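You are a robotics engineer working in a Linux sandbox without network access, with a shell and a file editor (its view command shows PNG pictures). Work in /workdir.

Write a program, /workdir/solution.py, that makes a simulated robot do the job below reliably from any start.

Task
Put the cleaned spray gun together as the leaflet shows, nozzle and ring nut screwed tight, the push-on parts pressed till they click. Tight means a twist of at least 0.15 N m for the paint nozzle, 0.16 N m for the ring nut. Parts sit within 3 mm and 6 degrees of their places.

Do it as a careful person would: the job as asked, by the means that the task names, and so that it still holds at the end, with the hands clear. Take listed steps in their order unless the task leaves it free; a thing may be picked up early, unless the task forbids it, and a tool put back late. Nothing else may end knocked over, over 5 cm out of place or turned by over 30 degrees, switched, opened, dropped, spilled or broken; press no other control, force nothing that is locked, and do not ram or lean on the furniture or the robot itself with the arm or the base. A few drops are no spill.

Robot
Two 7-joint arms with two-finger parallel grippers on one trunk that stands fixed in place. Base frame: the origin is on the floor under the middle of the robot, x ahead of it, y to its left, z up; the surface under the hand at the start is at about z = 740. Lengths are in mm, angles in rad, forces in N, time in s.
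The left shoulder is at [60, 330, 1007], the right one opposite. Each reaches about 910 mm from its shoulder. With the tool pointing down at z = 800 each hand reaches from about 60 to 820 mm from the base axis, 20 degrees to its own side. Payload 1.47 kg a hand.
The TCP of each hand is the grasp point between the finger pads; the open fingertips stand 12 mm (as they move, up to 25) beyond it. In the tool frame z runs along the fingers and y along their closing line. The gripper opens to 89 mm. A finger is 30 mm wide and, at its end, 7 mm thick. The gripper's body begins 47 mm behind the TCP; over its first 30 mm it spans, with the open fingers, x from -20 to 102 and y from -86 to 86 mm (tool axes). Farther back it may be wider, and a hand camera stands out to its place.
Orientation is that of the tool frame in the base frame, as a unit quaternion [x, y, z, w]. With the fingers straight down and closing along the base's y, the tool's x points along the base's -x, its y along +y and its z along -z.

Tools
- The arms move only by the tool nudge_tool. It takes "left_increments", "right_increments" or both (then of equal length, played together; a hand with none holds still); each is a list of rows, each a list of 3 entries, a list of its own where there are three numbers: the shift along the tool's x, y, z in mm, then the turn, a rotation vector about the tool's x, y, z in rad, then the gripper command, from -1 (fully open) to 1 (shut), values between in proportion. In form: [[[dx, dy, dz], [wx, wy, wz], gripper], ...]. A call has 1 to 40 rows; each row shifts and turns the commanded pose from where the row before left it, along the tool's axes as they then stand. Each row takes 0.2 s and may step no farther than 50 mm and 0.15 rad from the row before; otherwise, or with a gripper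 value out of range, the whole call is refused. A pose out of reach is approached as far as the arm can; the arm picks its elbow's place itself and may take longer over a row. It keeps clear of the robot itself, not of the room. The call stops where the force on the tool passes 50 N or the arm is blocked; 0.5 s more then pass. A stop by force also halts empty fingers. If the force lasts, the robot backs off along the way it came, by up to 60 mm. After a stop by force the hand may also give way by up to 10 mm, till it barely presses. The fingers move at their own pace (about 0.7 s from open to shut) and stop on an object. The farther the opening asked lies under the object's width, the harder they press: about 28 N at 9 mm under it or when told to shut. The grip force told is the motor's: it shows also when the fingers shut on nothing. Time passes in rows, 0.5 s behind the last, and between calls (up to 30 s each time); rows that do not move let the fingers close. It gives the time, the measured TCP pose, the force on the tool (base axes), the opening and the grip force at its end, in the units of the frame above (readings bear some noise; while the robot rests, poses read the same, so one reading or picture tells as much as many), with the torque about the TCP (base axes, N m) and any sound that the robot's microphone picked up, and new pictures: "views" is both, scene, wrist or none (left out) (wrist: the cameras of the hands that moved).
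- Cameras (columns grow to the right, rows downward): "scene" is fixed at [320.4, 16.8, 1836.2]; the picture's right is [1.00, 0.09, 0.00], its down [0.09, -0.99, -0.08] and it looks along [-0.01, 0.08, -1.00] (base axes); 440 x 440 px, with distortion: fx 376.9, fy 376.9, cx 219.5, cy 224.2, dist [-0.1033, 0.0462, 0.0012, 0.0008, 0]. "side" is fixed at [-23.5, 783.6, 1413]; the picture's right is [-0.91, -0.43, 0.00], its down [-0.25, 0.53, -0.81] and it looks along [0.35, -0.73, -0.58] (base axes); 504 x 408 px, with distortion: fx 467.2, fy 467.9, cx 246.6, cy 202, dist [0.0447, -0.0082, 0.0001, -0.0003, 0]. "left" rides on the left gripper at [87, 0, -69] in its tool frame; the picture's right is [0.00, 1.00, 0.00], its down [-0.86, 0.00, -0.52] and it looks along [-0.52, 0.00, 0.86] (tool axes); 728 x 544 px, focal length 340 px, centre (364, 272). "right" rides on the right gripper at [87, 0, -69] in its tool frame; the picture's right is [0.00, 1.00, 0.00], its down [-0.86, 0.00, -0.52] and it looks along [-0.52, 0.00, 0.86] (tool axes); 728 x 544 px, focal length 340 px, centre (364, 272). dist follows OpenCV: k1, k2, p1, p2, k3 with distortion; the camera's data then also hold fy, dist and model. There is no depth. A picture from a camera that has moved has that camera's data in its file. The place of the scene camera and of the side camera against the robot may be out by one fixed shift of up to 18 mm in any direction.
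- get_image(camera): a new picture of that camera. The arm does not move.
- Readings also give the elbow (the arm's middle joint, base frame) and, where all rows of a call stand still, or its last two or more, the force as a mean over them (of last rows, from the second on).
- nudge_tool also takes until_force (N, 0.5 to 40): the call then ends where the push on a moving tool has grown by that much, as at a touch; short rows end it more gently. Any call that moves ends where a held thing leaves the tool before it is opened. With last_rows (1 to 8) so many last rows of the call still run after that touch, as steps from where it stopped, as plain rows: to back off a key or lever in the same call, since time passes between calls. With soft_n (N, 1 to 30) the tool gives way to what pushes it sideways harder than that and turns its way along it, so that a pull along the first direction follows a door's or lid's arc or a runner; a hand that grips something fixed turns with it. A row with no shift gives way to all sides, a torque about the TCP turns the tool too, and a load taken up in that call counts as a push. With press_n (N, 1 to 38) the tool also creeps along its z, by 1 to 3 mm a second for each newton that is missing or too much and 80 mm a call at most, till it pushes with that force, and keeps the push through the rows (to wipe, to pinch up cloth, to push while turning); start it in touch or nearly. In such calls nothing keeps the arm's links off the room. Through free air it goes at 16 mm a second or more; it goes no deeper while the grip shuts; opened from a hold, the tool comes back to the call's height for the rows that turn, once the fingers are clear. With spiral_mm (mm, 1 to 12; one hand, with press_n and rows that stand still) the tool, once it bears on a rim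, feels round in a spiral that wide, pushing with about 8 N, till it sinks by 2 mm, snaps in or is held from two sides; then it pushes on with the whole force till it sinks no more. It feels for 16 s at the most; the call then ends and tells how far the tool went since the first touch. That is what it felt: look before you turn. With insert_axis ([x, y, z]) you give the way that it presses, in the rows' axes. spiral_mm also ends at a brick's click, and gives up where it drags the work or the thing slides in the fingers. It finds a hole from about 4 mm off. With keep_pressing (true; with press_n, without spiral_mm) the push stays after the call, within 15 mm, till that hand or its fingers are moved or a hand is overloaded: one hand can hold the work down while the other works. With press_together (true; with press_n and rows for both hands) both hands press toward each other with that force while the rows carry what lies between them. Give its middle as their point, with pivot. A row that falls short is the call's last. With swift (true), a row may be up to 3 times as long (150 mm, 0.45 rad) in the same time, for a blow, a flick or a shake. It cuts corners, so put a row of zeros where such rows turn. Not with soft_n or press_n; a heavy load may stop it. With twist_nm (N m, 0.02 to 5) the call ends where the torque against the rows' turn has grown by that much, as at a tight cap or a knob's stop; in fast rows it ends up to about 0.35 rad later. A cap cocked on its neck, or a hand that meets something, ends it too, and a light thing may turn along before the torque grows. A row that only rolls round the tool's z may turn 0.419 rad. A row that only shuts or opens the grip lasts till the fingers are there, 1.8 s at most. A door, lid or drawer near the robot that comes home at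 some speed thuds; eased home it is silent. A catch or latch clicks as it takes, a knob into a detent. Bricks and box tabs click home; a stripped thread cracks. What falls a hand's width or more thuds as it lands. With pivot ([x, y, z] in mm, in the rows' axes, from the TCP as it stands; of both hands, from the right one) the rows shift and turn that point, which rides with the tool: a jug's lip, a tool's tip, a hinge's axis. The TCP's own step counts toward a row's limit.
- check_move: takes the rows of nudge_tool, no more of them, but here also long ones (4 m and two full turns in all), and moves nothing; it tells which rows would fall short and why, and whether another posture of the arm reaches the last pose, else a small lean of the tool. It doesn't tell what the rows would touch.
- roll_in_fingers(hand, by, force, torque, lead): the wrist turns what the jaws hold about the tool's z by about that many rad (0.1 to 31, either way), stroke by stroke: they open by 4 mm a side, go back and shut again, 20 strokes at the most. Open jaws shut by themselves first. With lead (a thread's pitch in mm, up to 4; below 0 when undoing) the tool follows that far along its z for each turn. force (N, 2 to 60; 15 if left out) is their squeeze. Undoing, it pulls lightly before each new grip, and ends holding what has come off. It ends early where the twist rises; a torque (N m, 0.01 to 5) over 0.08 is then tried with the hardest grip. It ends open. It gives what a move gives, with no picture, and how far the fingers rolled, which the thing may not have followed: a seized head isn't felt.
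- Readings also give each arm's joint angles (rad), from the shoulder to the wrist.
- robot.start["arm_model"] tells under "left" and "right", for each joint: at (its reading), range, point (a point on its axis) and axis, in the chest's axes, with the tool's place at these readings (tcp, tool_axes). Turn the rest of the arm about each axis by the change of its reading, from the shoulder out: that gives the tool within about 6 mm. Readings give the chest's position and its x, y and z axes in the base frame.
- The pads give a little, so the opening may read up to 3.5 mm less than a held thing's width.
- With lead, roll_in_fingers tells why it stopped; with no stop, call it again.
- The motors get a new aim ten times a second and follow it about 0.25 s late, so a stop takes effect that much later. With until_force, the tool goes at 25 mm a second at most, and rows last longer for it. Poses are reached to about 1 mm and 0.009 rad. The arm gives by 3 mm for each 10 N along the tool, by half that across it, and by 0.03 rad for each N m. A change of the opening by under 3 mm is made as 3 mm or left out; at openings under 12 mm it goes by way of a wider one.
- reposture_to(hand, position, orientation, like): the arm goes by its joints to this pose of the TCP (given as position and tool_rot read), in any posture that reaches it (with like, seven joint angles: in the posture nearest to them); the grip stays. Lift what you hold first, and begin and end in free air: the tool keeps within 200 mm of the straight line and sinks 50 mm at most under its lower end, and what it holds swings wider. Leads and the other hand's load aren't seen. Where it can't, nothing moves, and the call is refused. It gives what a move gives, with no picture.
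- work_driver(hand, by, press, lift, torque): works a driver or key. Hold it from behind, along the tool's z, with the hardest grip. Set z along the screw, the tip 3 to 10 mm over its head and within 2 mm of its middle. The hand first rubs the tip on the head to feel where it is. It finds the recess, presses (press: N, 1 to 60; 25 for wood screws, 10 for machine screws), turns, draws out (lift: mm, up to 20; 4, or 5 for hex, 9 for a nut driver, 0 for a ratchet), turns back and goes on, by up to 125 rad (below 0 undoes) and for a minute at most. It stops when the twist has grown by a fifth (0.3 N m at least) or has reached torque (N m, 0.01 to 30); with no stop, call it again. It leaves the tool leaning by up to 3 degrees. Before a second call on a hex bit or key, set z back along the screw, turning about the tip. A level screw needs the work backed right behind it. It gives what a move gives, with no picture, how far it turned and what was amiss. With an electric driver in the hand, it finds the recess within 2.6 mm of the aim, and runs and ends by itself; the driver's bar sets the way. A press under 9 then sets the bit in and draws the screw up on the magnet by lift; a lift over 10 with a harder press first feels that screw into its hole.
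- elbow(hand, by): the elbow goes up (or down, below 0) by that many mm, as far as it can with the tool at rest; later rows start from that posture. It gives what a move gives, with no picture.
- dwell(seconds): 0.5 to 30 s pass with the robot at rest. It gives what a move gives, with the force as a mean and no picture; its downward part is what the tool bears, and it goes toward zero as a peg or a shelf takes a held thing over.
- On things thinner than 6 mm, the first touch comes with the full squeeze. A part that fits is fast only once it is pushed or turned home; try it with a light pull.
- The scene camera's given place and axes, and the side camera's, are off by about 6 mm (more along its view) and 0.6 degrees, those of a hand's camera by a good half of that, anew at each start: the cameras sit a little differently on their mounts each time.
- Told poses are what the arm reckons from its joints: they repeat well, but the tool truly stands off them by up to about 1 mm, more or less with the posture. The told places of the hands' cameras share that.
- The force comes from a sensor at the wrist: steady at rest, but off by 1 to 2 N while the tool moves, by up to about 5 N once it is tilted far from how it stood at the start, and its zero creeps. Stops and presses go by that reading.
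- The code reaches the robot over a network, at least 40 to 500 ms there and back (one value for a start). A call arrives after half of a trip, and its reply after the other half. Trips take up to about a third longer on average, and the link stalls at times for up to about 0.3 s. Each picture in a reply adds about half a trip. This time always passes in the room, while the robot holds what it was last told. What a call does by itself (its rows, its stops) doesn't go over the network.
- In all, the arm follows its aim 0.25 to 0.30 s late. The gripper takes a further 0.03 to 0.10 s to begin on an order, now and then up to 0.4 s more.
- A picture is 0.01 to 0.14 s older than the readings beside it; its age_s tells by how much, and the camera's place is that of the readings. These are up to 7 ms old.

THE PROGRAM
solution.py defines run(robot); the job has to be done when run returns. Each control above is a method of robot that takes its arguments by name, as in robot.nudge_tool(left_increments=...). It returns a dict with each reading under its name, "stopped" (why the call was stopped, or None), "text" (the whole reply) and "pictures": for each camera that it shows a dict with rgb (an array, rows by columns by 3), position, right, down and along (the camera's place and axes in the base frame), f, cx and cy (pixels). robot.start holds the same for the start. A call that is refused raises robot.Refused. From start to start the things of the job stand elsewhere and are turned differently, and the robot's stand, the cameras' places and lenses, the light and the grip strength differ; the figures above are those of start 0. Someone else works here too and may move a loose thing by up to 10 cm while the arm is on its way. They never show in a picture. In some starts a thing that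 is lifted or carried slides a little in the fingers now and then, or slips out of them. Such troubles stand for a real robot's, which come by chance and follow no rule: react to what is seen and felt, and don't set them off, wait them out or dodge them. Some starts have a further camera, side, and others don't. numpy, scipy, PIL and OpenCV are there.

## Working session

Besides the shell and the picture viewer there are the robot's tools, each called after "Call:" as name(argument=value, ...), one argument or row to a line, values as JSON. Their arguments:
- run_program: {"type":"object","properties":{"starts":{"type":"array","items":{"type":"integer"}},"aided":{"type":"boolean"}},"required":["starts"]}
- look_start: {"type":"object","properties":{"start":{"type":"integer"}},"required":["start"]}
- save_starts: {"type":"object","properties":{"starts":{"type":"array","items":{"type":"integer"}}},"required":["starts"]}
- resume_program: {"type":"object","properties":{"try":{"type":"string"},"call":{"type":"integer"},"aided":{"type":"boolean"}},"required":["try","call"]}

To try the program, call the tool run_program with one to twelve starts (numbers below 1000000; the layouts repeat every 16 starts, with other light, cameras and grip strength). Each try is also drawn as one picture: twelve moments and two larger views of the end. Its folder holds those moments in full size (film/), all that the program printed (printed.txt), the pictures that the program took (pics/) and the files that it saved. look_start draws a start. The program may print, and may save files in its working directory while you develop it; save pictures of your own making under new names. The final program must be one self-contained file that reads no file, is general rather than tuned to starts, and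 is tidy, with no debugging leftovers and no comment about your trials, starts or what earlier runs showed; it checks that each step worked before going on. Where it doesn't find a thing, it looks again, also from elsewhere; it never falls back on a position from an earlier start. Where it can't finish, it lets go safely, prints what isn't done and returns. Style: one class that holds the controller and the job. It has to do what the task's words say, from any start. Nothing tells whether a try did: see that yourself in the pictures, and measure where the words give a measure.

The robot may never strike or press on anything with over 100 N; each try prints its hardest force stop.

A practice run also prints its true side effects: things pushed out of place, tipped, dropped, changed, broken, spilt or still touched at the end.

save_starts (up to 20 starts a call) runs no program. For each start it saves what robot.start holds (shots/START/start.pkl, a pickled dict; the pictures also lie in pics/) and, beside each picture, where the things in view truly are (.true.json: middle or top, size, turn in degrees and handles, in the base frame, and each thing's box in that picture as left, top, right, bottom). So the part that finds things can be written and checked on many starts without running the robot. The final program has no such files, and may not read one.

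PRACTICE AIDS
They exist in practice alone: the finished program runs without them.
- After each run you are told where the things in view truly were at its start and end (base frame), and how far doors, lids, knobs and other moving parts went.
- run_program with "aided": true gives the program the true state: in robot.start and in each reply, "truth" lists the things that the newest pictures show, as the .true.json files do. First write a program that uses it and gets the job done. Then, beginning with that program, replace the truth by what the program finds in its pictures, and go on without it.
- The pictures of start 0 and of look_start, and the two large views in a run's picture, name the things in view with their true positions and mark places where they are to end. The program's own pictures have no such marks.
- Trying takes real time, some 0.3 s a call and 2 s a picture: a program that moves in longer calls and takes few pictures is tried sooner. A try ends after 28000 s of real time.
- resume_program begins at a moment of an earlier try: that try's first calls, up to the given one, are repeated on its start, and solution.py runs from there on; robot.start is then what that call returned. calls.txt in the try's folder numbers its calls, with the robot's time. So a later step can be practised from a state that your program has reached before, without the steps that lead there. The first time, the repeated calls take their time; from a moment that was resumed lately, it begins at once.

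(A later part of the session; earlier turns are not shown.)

```bash
cd /workdir; cat src/c_vision.py src/d_grasps.py
```

```text
# ---------------------------------------------------------------- pictures
# A view is a dict: the picture, the camera's pose, and what may hide things in it.

def told_pose(picture):
    axes = np.array([picture["right"], picture["down"], picture["along"]]).T
    return frame(picture["position"], Rotation.from_matrix(axes).as_rotvec())


def make_view(picture, offset, mount, correction, width):
    rgb = np.asarray(picture["rgb"], np.float32)
    soft = cv2.GaussianBlur(rgb, (0, 0), 1.0)
    gx, gy = cv2.Sobel(soft, -1, 1, 0) / 8, cv2.Sobel(soft, -1, 0, 1) / 8
    power = (gx * gx + gy * gy).sum(2)
    floor = 0.1 + 2 * np.sqrt(np.percentile(power, 25)) + 0.02 * norm(cv2.GaussianBlur(rgb, (0, 0), 2), axis=2)
    lines = np.dstack([(gx * gx - gy * gy).sum(2), 2 * (gx * gy).sum(2)]) / (np.sqrt(power) + floor)[..., None] ** 2
    told = shifted(told_pose(picture), offset)
    tool = told @ inv(mount)
    return dict(rgb=cv2.GaussianBlur(rgb, (0, 0), 0.6), lines=np.float32(lines), floor=np.float32(floor),
                told=told, pose=told @ correction, tool=tool, fingers=placed(fingers(width, 0.7), tool),
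                f=picture["f"], centre=np.array([picture["cx"], picture["cy"]]) - 0.5)


def project(view, points):
    """Pixels and depths of points."""
    local = (points - view["pose"][:3, 3]) @ view["pose"][:3, :3]
    return local[..., :2] / np.maximum(local[..., 2:], 1.0) * view["f"] + view["centre"], local[..., 2]


def sample(image, pixels):
    flat = pixels.reshape(-1, pixels.shape[-2], 2).astype(np.float32)
    values = cv2.remap(image, flat[..., 0], flat[..., 1], cv2.INTER_LINEAR, borderMode=cv2.BORDER_CONSTANT)
    return values.reshape(pixels.shape[:-1] + image.shape[2:])


def in_sight(view, points, cover=(), border=5):
    pixels, depth = project(view, points)
    size = np.array(view["rgb"].shape[1::-1])
    inside = (pixels > border).all(1) & (pixels < size - border).all(1) & (depth > 20)
    inside[inside] = ~hidden(view["fingers"] + list(cover), points[inside], view["pose"][:3, 3])
    return inside


def outline(view, shape, cover=(), spacing=2.5):
    """The visible edges of a placed shape: points, pixels, normals in the picture and weights."""
    eye = view["pose"][:3, 3]
    points, tangents, contour = edges(shape, eye, spacing * norm(shape[0][1][:3, 3] - eye) / view["f"])
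    keep = in_sight(view, points, cover)
    points, tangents, contour = points[keep], tangents[keep], contour[keep]
    pixels, depth = project(view, points)
    along = (project(view, points + 0.1 * tangents)[0] - pixels) * (10 * depth / view["f"])[:, None]
    length = np.maximum(norm(along, axis=1), 1e-9)
    normals = np.stack([along[:, 1], -along[:, 0]], 1) / length[:, None]
    return points, pixels, normals, np.minimum(length, 1) * np.where(contour, 1.0, 0.4)


def agreement(view, pixels, normals, weights):
    """How well the picture's edges run along the given ones, from -1 to 1."""
    wanted = np.stack([normals[:, 0] ** 2 - normals[:, 1] ** 2, 2 * normals[:, 0] * normals[:, 1]], 1)
    return (sample(view["lines"], pixels) * wanted).sum(-1) @ weights / (weights.sum() + 2)


def best_shift(view, pixels, normals, weights, reach):
    """The shift of an outline, in pixels, that suits the picture best, and the agreement there."""
    steps = np.arange(-reach, reach + 1, 1.0 if reach < 12 else 1.5)
    shifts = np.stack(np.meshgrid(steps, steps), -1).reshape(-1, 2)
    scores = agreement(view, pixels + shifts[:, None], normals, weights)
    return shifts[scores.argmax()], scores.max()


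def nearest_edges(view, pixels, normals, reach):
    """For each outline pixel, the offset of the picture's edge along its normal and how clear that edge is."""
    offsets = np.arange(-reach - 1, reach + 1.01, 0.25)
    across = pixels[:, None] + offsets[:, None] * normals[:, None]
    along = normals[:, None, ::-1] * (1, -1)
    colours = sum(sample(view["rgb"], across + k * along) for k in (-1, 0, 1)) / 3
    slope = norm(colours[:, 6:] - colours[:, :-6], axis=2)
    before, here, after, offsets = slope[:, :-2], slope[:, 1:-1], slope[:, 2:], offsets[4:-4]
    merit = ((here > before) & (here >= after)) * np.sqrt(here) * np.exp(-0.5 * (offsets / (0.6 * reach)) ** 2)
    best = np.arange(len(pixels)), merit.argmax(1)
    bend = np.minimum(before[best] - 2 * here[best] + after[best], -1e-6)
    offset = offsets[best[1]] + 0.25 * np.clip(0.5 * (before[best] - after[best]) / bend, -1, 1)
    return offset, np.clip(here[best] / sample(view["floor"], pixels) / 5 - 0.25, 0, 1) * (merit[best] > 0)


def fit(shape, pose, views, leeway, cover=(), reaches=(4, 3, 2, 1.5, 1.5), axes=np.eye(3), expected=None):
    """Move a shape's pose till its edges lie on those in the views.

    leeway: how far, along and about the axes, the pose may plausibly lie from the expected one (mm, rad).
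    """
    expected = pose if expected is None else expected
    middle = np.mean([apply(at, bounds(kind, figures).mean(0)) for kind, at, figures in shape[:1]], 0)
    stiffness = 1 / np.array(leeway, float) ** 2
    for reach in reaches:
        centre = apply(pose, middle)
        rows, misses, weights = [], [], []
        for view in views:
            points, pixels, normals, weight = outline(view, placed(shape, pose), cover)
            if len(points) < 8:
                continue
            offset, clearness = nearest_edges(view, pixels, normals, reach)
            camera = view["pose"][:3, :3]
            depth = project(view, points)[1][:, None]
            pull = (view["f"] * normals @ camera[:, :2].T
                    - np.outer(((pixels - view["centre"]) * normals).sum(1), camera[:, 2])) / depth
            rows.append(np.hstack([pull @ axes, np.cross(points - centre, pull) @ axes]))
            misses.append(offset)
            weights.append(weight * clearness)
        if not rows:
            break
        rows, misses, weights = np.vstack(rows), np.concatenate(misses), np.concatenate(weights)
        gone = np.concatenate([(centre - apply(expected, middle)) @ axes, turn_of(pose @ inv(expected)) @ axes])
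        change = np.zeros(6)
        for _ in range(5):
            trust = weights / (1 + ((misses - rows @ change) / (0.3 * reach)) ** 2) / (0.5 + 0.5 * reach)
            change = np.linalg.solve(rows.T @ (rows * trust[:, None]) + np.diag(stiffness),
                                     rows.T @ (trust * misses) - stiffness * gone)
        pose = frame(centre + axes @ change[:3], axes @ change[3:]) @ shifted(pose, -centre)
    return pose


def support(shape, pose, views, cover=()):
    """The agreement of a placed shape with the views, and how much outline that rests on."""
    total = amount = 0.0
    for view in views:
        _, pixels, normals, weights = outline(view, placed(shape, pose), cover)
        if len(pixels):
            total += agreement(view, pixels, normals, weights) * weights.sum()
            amount += weights.sum()
    return total / max(amount, 1e-9), amount


def slide(shape, pose, view, reach, plane=UP, cover=()):
    """Slide a shape, square to a direction, to where its outline suits the view best."""
    points, pixels, normals, weights = outline(view, placed(shape, pose), cover, 4.0)
    if len(points) < 6:
        return pose, -1.0
    shift, score = best_shift(view, pixels, normals, weights, reach)
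    centre, eye = points.mean(0), view["pose"][:3, 3]
    ray = view["pose"][:3, :3] @ np.append((project(view, centre)[0] + shift - view["centre"]) / view["f"], 1)
    return shifted(pose, eye + ray * ((centre - eye) @ plane) / (ray @ plane) - centre), score


def stand_on_table(shape, guesses, view):
    """The pose on the table, near one of the guesses, that suits a view from above best, and its support."""
    fits = []
    for pose, _ in sorted((slide(shape, guess, view, 30) for guess in guesses), key=lambda item: -item[1])[:4]:
        pose = slide(shape, pose, view, 8)[0]
        pose = fit(shape, pose, [view], (20, 20, 3, 0.01, 0.01, 0.3), reaches=(6, 6, 4, 3, 2))
        fits.append((pose, support(shape, pose, [view])[0]))
    return max(fits, key=lambda item: item[1], default=(None, 0.0))


def sweep(shape, pose, views, reach, cover=()):
    """Slide a shape along the table to where its outline suits all the views best."""
    steps = np.arange(-reach, reach + 0.1, 1.25)
    offsets = np.stack(np.meshgrid(steps, steps, 0), -1).reshape(-1, 3)
    total, amount = np.zeros(len(offsets)), 1e-9
    for view in views:
        points, pixels, normals, weights = outline(view, placed(shape, pose), cover, 4.0)
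        if len(points):
            shifts = project(view, points.mean(0) + offsets)[0] - project(view, points.mean(0))[0]
            total += agreement(view, pixels + shifts[:, None], normals, weights) * weights.sum()
            amount += weights.sum()
    return shifted(pose, offsets[total.argmax()]), total.max() / amount


def onto_level(view, pixels, height):
    """Where the rays through the pixels meet a level plane."""
    rays = np.concatenate([(pixels - view["centre"]) / view["f"], np.ones(np.shape(pixels)[:-1] + (1,))], -1)
    rays, eye = rays @ view["pose"][:3, :3].T, view["pose"][:3, 3]
    return eye + rays * (height - eye[2]) / np.minimum(rays[..., 2:], -1e-3)


def tints(view, grey):
    """The picture as hue, saturation, brightness and contrast, against the table's grey."""
    hue, saturation, brightness = cv2.split(cv2.cvtColor(view["rgb"] / grey, cv2.COLOR_RGB2HSV))
    pale = brightness * (saturation < 0.25)
    detail = cv2.morphologyEx(brightness, cv2.MORPH_TOPHAT, np.ones((15, 15))) * (pale > 0.6)
    contrast = cv2.dilate(np.maximum(detail, pale - 1.1), np.ones((3, 3)))
    return np.dstack([(hue + 60) % 360 - 60, saturation, brightness, contrast])


def tinted(view, tint, pixels):
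    """Which of the pixels have a colour."""
    low, high = np.transpose(tint)
    columns, rows = np.clip(np.round(pixels).astype(int), 0, np.array(view["rgb"].shape[1::-1]) - 1).T
    values = view["tints"][rows, columns]
    return ((values >= low) & (values <= high)).all(1)


def overlap(name, pose, views, cover):
    """How well a part's silhouette coincides with the patch of its colour, from 0 to 1."""
    shape, both, either = placed(PARTS[name].shape, pose), 0, 1
    for view in views:
        corners, eye = project(view, apply(pose, skin(name)))[0], view["pose"][:3, 3]
        spans = [np.linspace(low - 8, high + 8, 30) for low, high in zip(corners.min(0), corners.max(0))]
        pixels = np.stack(np.meshgrid(*spans), -1).reshape(-1, 2)
        pixels = pixels[in_sight(view, onto_level(view, pixels, middle_of(name, pose)[2]), cover)]
        inside, coloured = hidden(shape, onto_level(view, pixels, TABLE_HEIGHT - 5), eye), tinted(view, TINTS[name], pixels)
        both, either = both + (inside & coloured).sum(), either + (inside | coloured).sum()
    return both / either


def colour_share(name, pose, views, cover):
    """How much of a part that is in sight has its colour, from 0 to 1."""
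    points, tint = apply(pose, skin(name))[::3], PALE if TINTS[name] is GREY else TINTS[name]
    found = [tinted(view, tint, project(view, points[in_sight(view, points, cover)])[0]) for view in views]
    return sum(map(np.sum, found)) / (sum(map(len, found)) + 1)


def askew(name, seat, views):
    """The poses, tilted over its seat, that put most of a part on its colour."""
    middle = frame(length_of(name) / 2 * UP)
    points, found = skin(name)[::len(skin(name)) // 70], []
    for tilt, slope in product(radians(np.arange(7, 64, 7)), circle(24)):
        pose = seat @ middle @ frame(turn=tilt * np.cross(UP, slope)) @ inv(middle)
        offsets = [aside * slope + up * UP for aside in (-4, -2, 0, 2, 4, 6) for up in range(2, 32, 2)] @ seat[:3, :3].T
        moved = (apply(pose, points) + offsets[:, None]).reshape(-1, 3)
        shares = sum(tinted(view, TINTS[name], project(view, moved)[0]).reshape(len(offsets), -1).mean(1) for view in views)
        found.append((shares.max(), shifted(pose, offsets[shares.argmax()])))
    return [pose for _, pose in sorted(found, key=lambda item: -item[0])[:5]]


def horns_found(pose, views):
    """The air cap's pose, turned about its axis to where the views show its horns."""
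    return max(spun(pose, 10)[:18], key=lambda turned_pose: support(PARTS[CAP].shape[1:], turned_pose, views)[0])


def right_way_round(name, pose, last, views):
    """The pose, reversed if the part's dark band is at the other end.

    A part whose ends look alike is taken to be upright, to lie much as it last did, or to have toppled over.
    """
    poses = pose, reversed_pose(name, pose)
    if name in ENDS_ALIKE:
        away = (middle_of(name, pose) - middle_of(name, last)) * (1, 1, 0)
        return poses[int(pose[:3, 2] @ (3 * UP + 2 * last[:3, 2] + away / (norm(away) + 10)) < 0)]
    if name not in DARK_BAND:
        return pose
    bands = np.array([apply(way, DARK_BAND[name] * UP) for way in poses])
    shade = np.zeros(2)
    for view in views:
        if in_sight(view, bands).all():
            sight = view["pose"][:3, 3] - bands
            sight -= np.outer(sight @ pose[:3, 2], pose[:3, 2])
            facing = bands + sight / norm(sight, axis=1)[:, None] * PARTS[name].width / 2
            shade += sample(view["rgb"], project(view, facing)[0])[:, 1]
    return poses[shade.argmin()]


def teal_spots(view):
    """The places on the table under the two largest patches of the gun's colour."""
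    red, green, blue = view["rgb"].transpose(2, 0, 1)
    teal = ((green > 1.4 * red + 8) & (blue > 1.3 * red + 8) & (green > 0.75 * blue)).astype(np.uint8)
    _, _, stats, centres = cv2.connectedComponentsWithStats(cv2.dilate(teal, np.ones((5, 5), np.uint8)))
    largest = 1 + np.argsort(-stats[1:, cv2.CC_STAT_AREA])[:2]
    return onto_level(view, centres[largest], TABLE_HEIGHT + 70) - 70 * UP


def peaks(shares, blur, span, least):
    """Flat indices of the highest peaks in an array that reach a share of the very highest."""
    shares = gaussian_filter(shares, blur, mode="mirror")
    found = np.flatnonzero((shares == maximum_filter(shares, span)) & (shares > max(0.004, least * shares.max())))
    return found[np.argsort(-shares.ravel()[found])[:8]]


def hand_eye(sightings, gun):
    """The camera's correction and the gun's pose that best explain (told camera, gun as seen) pairs."""
    middle = frame((0, 0, 110))

    def misses(x):
        errors = [inv(gun @ frame(x[6:9], x[9:]) @ middle) @ told @ frame(x[:3], x[3:6]) @ seen @ middle
                  for told, seen in sightings]
        return np.concatenate([np.append(error[:3, 3], 120 * turn_of(error)) for error in errors]
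                              + [0.05 * x[:3], 20 * x[3:6]])

    x = least_squares(misses, np.zeros(12), loss="soft_l1", f_scale=0.3, x_scale=([1] * 3 + [0.01] * 3) * 2).x
    found = gun @ frame(x[6:9], x[9:]) @ middle
    return frame(x[:3], x[3:6]), frame(found[:3, 3], turn_of(found) * UP) @ inv(middle)


# ---------------------------------------------------------------- ways for a part to lie and to be held

@lru_cache(None)
def attitudes(name):
    """Poses about its middle in which a part may lie: on either end, propped on an edge, or on its side."""
    ends = [0] if name in ENDS_ALIKE else [0, np.pi]
    turns = [frame(turn=tilt) @ frame(turn=(end, 0, 0)) for end in ends
             for tilt in ((0, 0, 0), (0.3, 0, 0), (-0.3, 0, 0), (0, 0.3, 0), (0, -0.3, 0))]
    step = 7.5 if name == TUBE else 15
    dips = {"paint nozzle": (0, 0.45), "valve stem": (-0.15, 0.2)}.get(name, (0,))
    turns += [frame(turn=yaw * UP) @ frame(turn=(np.pi / 2 + dip, 0, 0))
              for yaw in radians(np.arange(0, 180 * len(ends), step)) for dip in dips]
    return [turn @ frame(-length_of(name) / 2 * UP) for turn in turns]


@lru_cache(None)
def holds(name, slant):
    """Poses of a part in the tool frame, its axis slanted towards the camera, firmest first.

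    Gives the poses, their firmness (1 is full) and whether the fingers stay over the part's ledge.
    """
    if name == GASKET:    # by its faces, with the camera to either side, or slantwise by its wall
        by_faces = slant in (0, 180)
        pose = (frame(turn=radians(slant) * UP) @ PINCH if by_faces
                else frame((-15, 0, fingertip(8)), (0, -radians(slant), 0)) @ inv(WALL))
        return pose[None], np.ones(1), np.array([by_faces])
    part = PARTS[name]
    sin, cos = np.sin(radians(slant)), np.cos(radians(slant))
    middle = np.mean(part.zone)
    along = np.linspace(*part.zone, 25) - middle
    length = part.zone[1] - part.zone[0]
    across, depth = [grid.reshape(-1, 1) for grid in np.meshgrid(np.arange(-18.0, 19), np.arange(-12, 16.1, 0.5))]
    inside = np.clip(np.minimum(15 - abs(across + along * sin), depth + along * cos - 0.5), 0, 3) / 3
    firmness = np.minimum(inside.mean(1) * length / min(length, 9), 1)
    offside = abs(((across + along * sin) * inside).sum(1)) / np.maximum(inside.sum(1), 1e-9)
    merit = firmness + 0.1 * inside.mean(1) - 0.002 * offside - 0.0005 * depth[:, 0]
    x, z = np.array([(x, 0) for x in range(-15, 16)] + [(x, z) for x in (-15, 15) for z in range(1, 60)]).T
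    heights, sideways = middle + (x - across) * sin + (z - depth) * cos, (x - across) * cos - (z - depth) * sin
    over = ((heights >= part.ledge[0]) | (abs(sideways) > part.ledge[1])).all(1)
    order = [i for i in np.argsort(-merit) if firmness[i] > 0.2]
    poses = np.tile(frame(turn=(0, -radians(slant), 0)) @ frame((0, 0, middle), (np.pi, 0, 0)), (len(order), 1, 1))
    poses[:, 0, 3] += across[order, 0]
    poses[:, 2, 3] += fingertip(part.width) - depth[order, 0]
    return poses, firmness[order], over[order]


def firmest_hold(name, pose, slant, floor, direct):
    """Which of the holds is the firmest that keeps the fingers off the floor and, if direct, off the gun."""
    part = PARTS[name]
    poses, _, over = holds(name, slant)
    allowed = np.flatnonzero(over | (not direct))
    tips = np.vstack([fingertip_edges(part.width), fingertip_edges(part.width + 10)])
    tools = pose @ inv(poses[allowed])
    while len(allowed):
        gaps = distances(floor, apply(tools[0], tips), 2)
        if gaps.min() > 1.2:
            return allowed[0]
        still = distances(floor, apply(tools[0], tips[gaps.argmin()]) + tools[:, :3, 3] - tools[0, :3, 3], 2) > 1.2
        still[0] = False
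        allowed, tools = allowed[still], tools[still]
    return None


def spun(pose, step=15):
    """The pose turned about its own axis in steps, beginning with its y level."""
    level = np.cross(UP, pose[:3, 2]) if abs(pose[2, 2]) < 0.995 else np.array([0.0, 1.0, 0.0])
    first = np.arctan2(-level @ pose[:3, 0], level @ pose[:3, 1])
    return [pose @ frame(turn=(0, 0, first + spin)) for spin in radians(np.arange(0, 360, step))]


def lean_of(tool):
    return np.degrees(angle_between(tool[:3, 2], -UP))


def crowding(room):
    """The cost of passing this near to things."""
    return max(8 - room, 0) ** 2 / 6 if room > 1 else np.inf


def cheapest(options, true_cost):
    """Yield (cost, option) in order of true cost, which is worked out late and is never under the guessed one."""
    queue = [(guess, index, False, option) for index, (guess, option) in enumerate(options)]
    heapq.heapify(queue)
    while queue:
        cost, index, known, option = heapq.heappop(queue)
        if known:
            yield cost, option
            continue
        extra, option = true_cost(option)
        if extra < np.inf:
            heapq.heappush(queue, (cost + extra, index, True, option))
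```

```bash
cd /workdir; cat src/e_controller.py src/f_bench.py src/g_finding.py
```

```text
class Hold(NamedTuple):
    """A part in the fingers; poses are in the tool frame."""
    name: str
    pose: np.ndarray
    seen: np.ndarray    # as a picture alone gives it, less surely along the line of sight
    score: float        # how well that picture agreed


class Setback(Exception):
    """A step didn't work out."""


class Assembler:
    """Drives both arms and puts the spray gun together."""

    def __init__(self, robot):
        self.robot = robot
        self.reading = dict(robot.start)
        self.arm_model = robot.start["arm_model"]
        self.bias = {hand: np.zeros(3) for hand in HANDS}
        self.aim = {hand: self.tool(hand) for hand in HANDS}
        self.opening = {hand: OPEN for hand in HANDS}
        self.camera = {hand: MOUNT for hand in HANDS}
        self.correction = {hand: np.eye(4) for hand in HANDS}
        self.offset = {hand: np.zeros(3) for hand in HANDS}
        self.grey = {hand: np.float32([128, 128, 128]) for hand in HANDS}
        self.parked = set()
        self.hand = "left"      # the hand at work
        self.hold = None
        self.tries = 0          # how often the part may yet be offered to the gun in this hold
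        self.clicked = self.laid_down = False
        self.gun = None
        self.leaflet = []
        self.loose = {}         # poses of the parts on the bench
        self.strayed = {}       # where the missing ones were last known
        self.doubted = []       # the parts that have seemed moved of late
        self.misses = []        # and the places at which the fingers have missed them
        self.vain_searches = 0
        self.fitted = {}        # poses of the parts on the gun
        self.done = []

    # ------------------------------------------------------------ readings

    def call(self, name, **arguments):
        reply = getattr(self.robot, name)(**arguments)
        self.reading.update(reply)
        self.clicked |= any(sound in str(reply.get("heard")) for sound in ("snap", "click"))
        return reply

    def tool(self, hand):
        turn = Rotation.from_quat(self.reading[hand + "_tool_rot"]).as_rotvec()
        return frame(self.reading[hand + "_position"] + self.bias[hand], turn)

    def width(self, hand):
        return self.reading[hand + "_grip_width"]

    def force(self, hand):
        return np.array(self.reading[hand + "_contact_force"])

    def look(self, hand):
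        """A view from the hand's camera, whose pose also gives the best reading of the tool's."""
        picture = self.call("get_image", camera=hand)["pictures"][hand]
        view = make_view(picture, self.offset[hand], self.camera[hand], self.correction[hand], self.width(hand))
        view["tints"] = tints(view, self.grey[hand])
        self.aim[hand] = view["tool"]
        self.bias[hand] = view["tool"][:3, 3] - self.reading[hand + "_position"]
        return view

    # ------------------------------------------------------------ motion

    def wrist(self, hand, tool):
        """Where the wrist is, from the shoulder."""
        return apply(tool, (0, 0, -247)) - self.arm_model[hand]["point"][0] - self.reading["chest position"]

    def bearing(self, hand, tool):
        x, y, _ = self.wrist(hand, tool)
        return np.arctan2(y, x)

    def grip_command(self, hand):
        return float(np.clip(1 - 2 * self.opening[hand] / OPEN, -1, 1))

    def path(self, hand, waypoints, step, turn_step):
        """Poses through the waypoints, turning the way round that keeps the wrist off its stop."""
        wrist = np.sign(self.arm_model[hand]["axis"][6][2]) * self.reading[hand + "_joint angles"][6]
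        poses = [self.aim[hand]]
        for goal in waypoints:
            start = poses[-1]
            (lean0, azimuth0), (lean1, azimuth1) = lean_and_azimuth(start), lean_and_azimuth(goal)
            swept = wrap(self.bearing(hand, goal) - self.bearing(hand, start))
            turn = wrap(azimuth1 - azimuth0)
            if abs(turn) > 0.3:
                turn = wrap(wrist + turn - swept) - wrist + swept
            wrist += turn - swept
            shift = goal[:3, 3] - start[:3, 3]
            count = int(np.ceil(max(norm(shift) / step, (abs(turn) + norm(lean1 - lean0)) / turn_step, 0.5)))
            poses += [frame(start[:3, 3] + t * shift, lean0 + t * (lean1 - lean0))
                      @ pointing_down((0, 0, 0), azimuth0 + t * turn) for t in np.arange(1, count + 1) / count]
            if count > 2 and goal is not waypoints[-1]:
                poses.append(goal)
        return poses

    def rows(self, hand, poses):
        changes = [inv(a) @ b for a, b in zip(poses, poses[1:])]
        return [[change[:3, 3].tolist(), turn_of(change).tolist(), self.grip_command(hand)] for change in changes]

    def reachable(self, hand, waypoints):
        rows = self.rows(hand, self.path(hand, waypoints, 150.0, 0.5))
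        try:
            return "every row is in reach" in self.robot.check_move(**{hand + "_increments": rows})["text"]
        except self.robot.Refused:
            return False

    def move(self, hand, waypoints, step=45.0, **options):
        """Go through the waypoints; tells whether the hand got to the last."""
        self.parked.discard(hand)
        for _ in range(3):
            rows = self.rows(hand, self.path(hand, waypoints, step, 0.14))
            for first in range(0, len(rows), 40):
                reply = self.call("nudge_tool", **{hand + "_increments": rows[first:first + 40]}, **options)
                if reply["stopped"]:
                    break
            if self.hold or "left the tool" not in str(reply["stopped"]):
                break
            self.aim[hand] = self.tool(hand)
        goal, tool = waypoints[-1], self.tool(hand)
        miss = inv(goal) @ tool
        arrived = not reply["stopped"] and norm(miss[:3, 3]) < 6 and norm(turn_of(miss)) < 0.04
        self.aim[hand] = goal if arrived else tool
        return arrived

    def shift(self, hand, by):
        """One step of the commanded pose, which the hand needn't follow; tells whether it ran to its end."""
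        poses = self.aim[hand], shifted(self.aim[hand], by)
        stopped = self.call("nudge_tool", **{hand + "_increments": self.rows(hand, poses)})["stopped"]
        self.aim[hand] = self.tool(hand) if stopped else poses[1]
        return not stopped or not self.hold and "left the tool" in stopped

    def grip(self, hand, width):
        self.opening[hand] = width
        self.call("nudge_tool", **{hand + "_increments": self.rows(hand, [np.eye(4)] * 2)})
        return self.width(hand)

    def reposture(self, hand, position, lean=0.0):
        """Go by the joints to a pose high over the table, with the elbow up and the wrist mid-range."""
        goal = pointing_down(position, 0.0, lean)
        sense = np.sign(self.arm_model[hand]["axis"][0][2])
        like = [sense * self.bearing(hand, goal), -0.7, 0.0, 2.4, 0.0, 1.2, 0.0]
        self.call("reposture_to", hand=hand, position=list(map(float, position)), like=like,
                  orientation=Rotation.from_matrix(goal[:3, :3]).as_quat().tolist())
        self.aim[hand] = self.tool(hand)
        self.parked.discard(hand)

    def park(self, hand):
        if hand not in self.parked:
            self.move(hand, [raised(self.aim[hand], 1070)])
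            self.reposture(hand, (380, 420 if hand == "left" else -400, 1090))
            self.parked.add(hand)

    # ------------------------------------------------------------ the gun

    def find_gun(self, view):
        guesses = [frame(spot, yaw * UP) @ frame((0, y, 0)) for spot in teal_spots(view)
                   for yaw in radians([0, -15, 15, -30, 30]) for y in (-50, 0, 50)]
        return stand_on_table(GUN + GUN_REST, guesses, view)

    def find_leaflet(self, view):
        """Find the leaflet that stands behind the gun, to keep clear of it."""
        guesses = [self.gun @ frame((x, y, 0), yaw * UP) for x in (120, 180, 240) for y in range(-150, 101, 50)
                   for yaw in radians(np.arange(-24, 25, 4))]
        pose, score = stand_on_table(LEAFLET, guesses, view)
        self.leaflet = placed(LEAFLET_ROOM, pose) if score > 0.3 else []

    def calibrate(self, hand):
        """Look at the gun from round about, to learn where it stands and how the camera sits on its mount."""
        sightings, forward = [], []
        ahead = self.bearing(hand, pointing_down(self.gun[:3, 3], 0))
        goals = [pointing_down(self.gun[:3, 3] + (0, y, 215), 0, LOOKING) for y in (-110, 110)]
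        goals += [pointing_down(self.gun[:3, 3] + 195 * UP, ahead + azimuth, lean) @ frame((40 * lean, 0, 0)) for
                  azimuth, lean in radians([(0, 0), (60, 25), (120, 0), (120, 25), (-60, 25), (-120, 0), (-120, 25)])]
        for goal in goals:
            self.move(hand, [goal])
            view = self.look(hand)
            forward.append(self.bias[hand][2] / view["told"][2, 2])
            pose = slide(GUN, self.gun, view, 24, cover=placed(GUN_REST, self.gun))[0]
            pose = fit(GUN, pose, [view], (10, 10, 10, 0.03, 0.03, 0.03), placed(GUN_REST, pose),
                       (6, 4, 3, 2, 1.5, 1.5))
            if support(GUN, pose, [view], placed(GUN_REST, pose))[0] > 0.35:
                sightings.append((view["told"], inv(view["pose"]) @ pose))
        if len(sightings) < 4:
            raise Setback("the gun isn't seen clearly")
        self.camera[hand] = MOUNT @ frame(np.median(forward) * UP)
        self.correction[hand], gun = hand_eye(sightings, self.gun)
        return gun

    # ------------------------------------------------------------ finding the parts

    def cover(self, without=None):
        """What may hide a part."""
        shape = placed(GUN + GUN_REST[1:] + HOLDERS, self.gun)
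        for name, pose in {**self.loose, **self.fitted}.items():
            if name != without:
                shape += placed(PARTS[name].shape, pose)
        return shape

    def in_holder(self, name, pose):
        if name not in IN_HOLDER:
            return False
        home = self.gun @ IN_HOLDER[name]
        return norm(middle_of(name, home) - middle_of(name, pose)) < 8 and abs(pose[:3, 2] @ home[:3, 2]) > 0.97

    def over_its_seat(self, name, pose):
        x, y, height = apply(inv(self.gun @ PARTS[name].seat), middle_of(name, pose))
        return np.hypot(x, y) < 15 and height > -5

    def resting_poses(self, name, pose):
        """Yield poses near one in which a part may rest, each with the tilt that it leaves open."""
        middle, axis, floor = middle_of(name, pose), pose[:3, 2], packed(self.floor())

        def set_along(direction):
            return frame(middle, swing(axis, direction * np.sign(axis @ direction))) @ shifted(pose, -middle)

        if self.in_holder(name, pose):
            home = self.gun @ IN_HOLDER[name]
            level = shifted(set_along(home[:3, 2]), (middle_of(name, home) - middle) * UP)
            yield level, 0.03 if name == GASKET else 0.005
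            return
        for way, tilt in [(set_along(UP), 0.001)] * int(abs(axis[2]) > 0.8) + [(pose, 0.1)]:
            resting = lowered(name, way, floor)
            if abs(resting[2, 3] - way[2, 3]) < 7:
                yield resting, tilt
                if tilt < 0.1 and overhang(name, resting, floor)[0] > -3:
                    yield tipped(name, resting, floor), 0.04

    def locate(self, name, pose, views):
        """The pose of a part that lies about as given, and the views' support for it, less if it couldn't rest so."""
        shape, cover, floor = PARTS[name].shape, self.cover(name), packed(self.floor())
        if name == CAP:
            pose = horns_found(pose, views)
        pose = fit(shape, pose, views, (4, 4, 1, 0.1, 0.1, 0.15), cover, (4, 3, 2))
        found = []
        for resting, tilt in self.resting_poses(name, pose):
            resting = fit(shape, resting, views, (4, 4, 0.1, tilt, tilt, 0.1), cover, (3, 2, 1.5))
            doubt = 0.03 * (tilt == 0.1 and abs(resting[2, 2]) > 0.8)
            doubt += 0.12 * (not rests(name, resting, floor) and not self.in_holder(name, resting))
            found.append((resting, support(shape, resting, views, cover)[0] - doubt))
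        if not found:
            pose = fit(shape, pose, views, (4, 4, 4, 0.15, 0.15, 0.15), cover)
            found.append((pose, support(shape, pose, views, cover)[0] - 0.1))
        return max(found, key=lambda item: item[1])

    def spots(self, names, views):
        """For each part, the places on the bench at which the views agree best on its colour."""
        grid = np.stack(np.meshgrid(np.arange(-228, 350, 3.0), np.arange(-398, 560, 3.0), 16), -1)[:, :, 0]
        points = apply(self.gun, grid.reshape(-1, 3))
        cover = hull(self.cover(), 2) + placed(SCREWS + NEIGHBOURS, self.gun) + self.leaflet
        votes, voters = np.zeros((len(names), len(points))), np.full(len(points), 0.3)
        for view in views:
            weights = 1 - norm(points[:, :2] - view["pose"][:2, 3], axis=1) / 330
            near = np.flatnonzero(weights > 0)
            pixels = project(view, points[near])[0]
            seen = in_sight(view, onto_level(view, pixels, self.gun[2, 3] + 2), cover, 20)
            near, pixels = near[seen], pixels[seen]
            voters[near] += weights[near]
            votes[:, near] += weights[near] * [tinted(view, TINTS[name], pixels) for name in names]
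        found = {}
        for name, shares in zip(names, votes / voters):
            size = radius_of(name) + max(radius_of(name), length_of(name) / 2)
            least = 0.02 if TINTS[name] is GREY else 0.1
            found[name] = points[peaks(shares.reshape(grid.shape[:2]) ** 2, size / 9, 11, least)]
        return found

    def perches(self, name, views):
        """The places on the gun at which the views agree best on a part's colour."""
        grid = np.stack(np.meshgrid(np.arange(-80, 60, 4.0), np.arange(-190, 100, 4.0), np.arange(24, 190, 4.0)), -1)
        points = apply(self.gun, grid.reshape(-1, 3))
        gaps = distances(packed(self.obstacles(name)), points, 40)
        near = np.flatnonzero((gaps > 3) & (gaps < 40))
        votes, voters = np.zeros(len(points)), np.ones(len(points))
        for view in views:
            seen = near[in_sight(view, points[near], self.cover(name))]
            voters[seen] += 1
            votes[seen] += tinted(view, TINTS[name], project(view, points[seen])[0])
        return points[peaks((votes / voters).reshape(grid.shape[:3]) ** 4, 1.5, 7, 0.1)]

    def guesses(self, name, spot):
        """The poses in which a part may lie about a spot."""
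        floor = packed(self.floor())
        return [lowered(name, shifted(attitude, spot - apply(attitude, skin(name))[:, 2].min() * UP), floor)
                for attitude in attitudes(name)]

    def recognise(self, name, guesses, views):
        """How well the nearest views show a part near one of the guesses, in outline and colour, and its pose."""
        shape, middle = PARTS[name].shape, middle_of(name, guesses[0])
        cover = [solid for solid in self.cover(name) if distances(packed([solid]), middle[None], 110)[0] < 110]
        around = middle + surface([block((-12, -12, 12), (12, 12, 13))], 12)
        views = sorted(views, key=lambda view: norm(view["pose"][:2, 3] - middle[:2])
                       + 300 * (1 - in_sight(view, around, cover, 30).mean()))[:3]
        swept = [sweep(shape[:1], guess, views, 10 + length_of(name) / 8, cover) for guess in guesses]
        others = packed(self.obstacles(name)[len(hull(GUN[:4])):])
        last = self.gun @ PARTS[name].seat if self.strayed[name] is None else self.strayed[name]
        found = [(0.0, guesses[0])]
        for guess, _ in sorted(swept, key=lambda item: -item[1])[:3] + swept[:1]:
            pose, score = self.locate(name, guess, views)
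            pose = right_way_round(name, pose, last, views)
            points = apply(pose, skin(name))
            seen, share = sum(in_sight(view, points, cover).mean() for view in views), overlap(name, pose, views, cover)
            if distances(others, points, 1).min() > -3 and seen > 0.5 and (share > 0.1 or TINTS[name] is GREY):
                found.append((score + share / 2 + 0.04 * (pose[2, 2] > 0.8), pose))
        return max(found, key=lambda item: item[0])

    def overlook(self, hand, point):
        """A view of the bench from high over a point, or as near to that as the arm and the leaflet allow."""
        x, y, _ = self.gun[:3, 3]
        eye = np.clip(point[0], 322, x + 190), np.clip(point[1], y - 330, y + 400), TABLE_HEIGHT + 320
        tool = pointing_down((0, 0, 0), 0, np.interp(eye[0], (322, 400), (0, LOOKING)))
        with suppress(Setback):
            self.travel(hand, shifted(tool, eye - (tool @ MOUNT)[:3, 3]))
        if self.opening[hand] < OPEN:
            self.grip(hand, OPEN)
        view = self.look(hand)
        table = apply(self.gun, list(product(range(-220, 150, 12), range(-390, 440, 12), [0])))
        table = table[in_sight(view, table, placed(GUN + GUN_REST + MATS, self.gun))]
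        self.grey[hand] = np.median(sample(view["rgb"], project(view, table)[0]), axis=0)
        view["tints"] = tints(view, self.grey[hand])
        return view

    def miss(self, name, pose):
        """Note that a part isn't where it was thought to be."""
        self.loose.pop(name, None)
        self.strayed[name] = pose
        self.misses.append((name, middle_of(name, pose)))

    def times_missed(self, name, pose):
        return sum(other == name and norm(place - middle_of(name, pose)) < 12 for other, place in self.misses)

    def watch(self, view, point):
        """See that the loose parts round a point are still in their places."""
        moved = []
        for name, pose in self.loose.items():
            near = norm(middle_of(name, pose) - point) < 200
            if near and self.doubted.count(name) < 2:
                cover = self.cover(name)
                if in_sight(view, apply(pose, skin(name)), cover, 30).mean() > 0.6:
                    score = slide(PARTS[name].shape, pose, view, 4, cover=cover)[1]
                    print('   watch', name, '%.2f' % score)
                    moved += [name] * int(score < 0.26)
        if moved:
            self.strayed.update({name: self.loose.pop(name) for name in moved})
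            self.doubted += moved
            self.search()
            raise Setback("something has been moved")

    def identify(self, views):
        """Find missing parts in some views; parts of one colour share out the places so that they suit best."""
        def candidate(name, guesses):
            score, pose = self.recognise(name, guesses, views)
            print('   candidate', name, '%.2f' % score, middle_of(name, pose) - self.gun[:3, 3], pose[:3, 2])
            return score - 0.08 * self.times_missed(name, pose), name, pose

        def merit(choice):
            places = [middle_of(name, pose) for _, name, pose in choice if pose is not None]
            return sum(score for score, _, _ in choice) - sum(norm(a - b) < 20 for a, b in combinations(places, 2))

        def accept(choice):
            for _, name, pose in sorted(choice, key=lambda item: item[0]):
                if pose is not None:
                    self.loose[name] = pose
                    self.strayed.pop(name, None)

        unmoved = [candidate(name, [pose]) for name, pose in self.strayed.items() if pose is not None]
        unmoved += [candidate(name, [self.gun @ pose]) for name, pose in IN_HOLDER.items() if name in self.strayed]
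        accept([item for item in unmoved if item[0] > 0.8])
        for grey in (False, True):
            names = [name for name in self.strayed if (TINTS[name] is GREY) == grey]
            spots = self.spots(names, views) if names else {}
            for tint in dict.fromkeys(TINTS[name] for name in names):
                options = [[(0.45, name, None)] + [item for item in unmoved if item[1] == name]
                           + [candidate(name, self.guesses(name, spot)) for spot in spots[name]]
                           for name in names if TINTS[name] == tint]
                accept(max(product(*options), key=merit))

    def lookouts(self):
        """Yield lists of points to look down from: round the last known places, then over the whole bench."""
        if all(pose is not None for pose in self.strayed.values()):
            yield [middle_of(name, pose) + offset for name, pose in self.strayed.items()
                   for offset in ((80, 0, 0), (-50, 80, 0), (-50, -80, 0))]
        yield apply(self.gun, list(product((120, -110), (400, 250, 100, -80, -250), [0])))
        yield apply(self.gun, list(product((190, 10, -170), (330, 170, 10, -160, -330), [0])))

    def search(self):
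        """Look for the missing parts, ever more widely."""
        for points in self.lookouts():
            if not self.strayed:
                return
            order = sorted(points, key=lambda point: point[1], reverse=self.hand == "left")
            self.identify([self.overlook("left" if point[1] > 120 else "right" if point[1] < -120 else self.hand, point)
                           for point in order])

    def search_gun(self, name):
        """Look for a part that has fallen on the gun and come to rest there."""
        views = [self.overlook(self.hand, point)
                 for point in apply(self.gun, [(80, -20, 0), (-50, -110, 0), (-50, 90, 0)])]
        views += self.views_round(self.hand, apply(self.gun, (0, 0, 100)))
        found = [(0.56, None)]
        for spot in self.perches(name, views):
            guesses = [shifted(attitude, spot - down * UP) for attitude in attitudes(name) for down in (0, 7, 14)]
            score, pose = self.recognise(name, guesses, views)
            print('   perch', name, '%.2f' % score, middle_of(name, pose) - self.gun[:3, 3], pose[:3, 2])
            found.append((score - 0.08 * self.times_missed(name, pose), pose))
        return max(found, key=lambda item: item[0])[1]
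```

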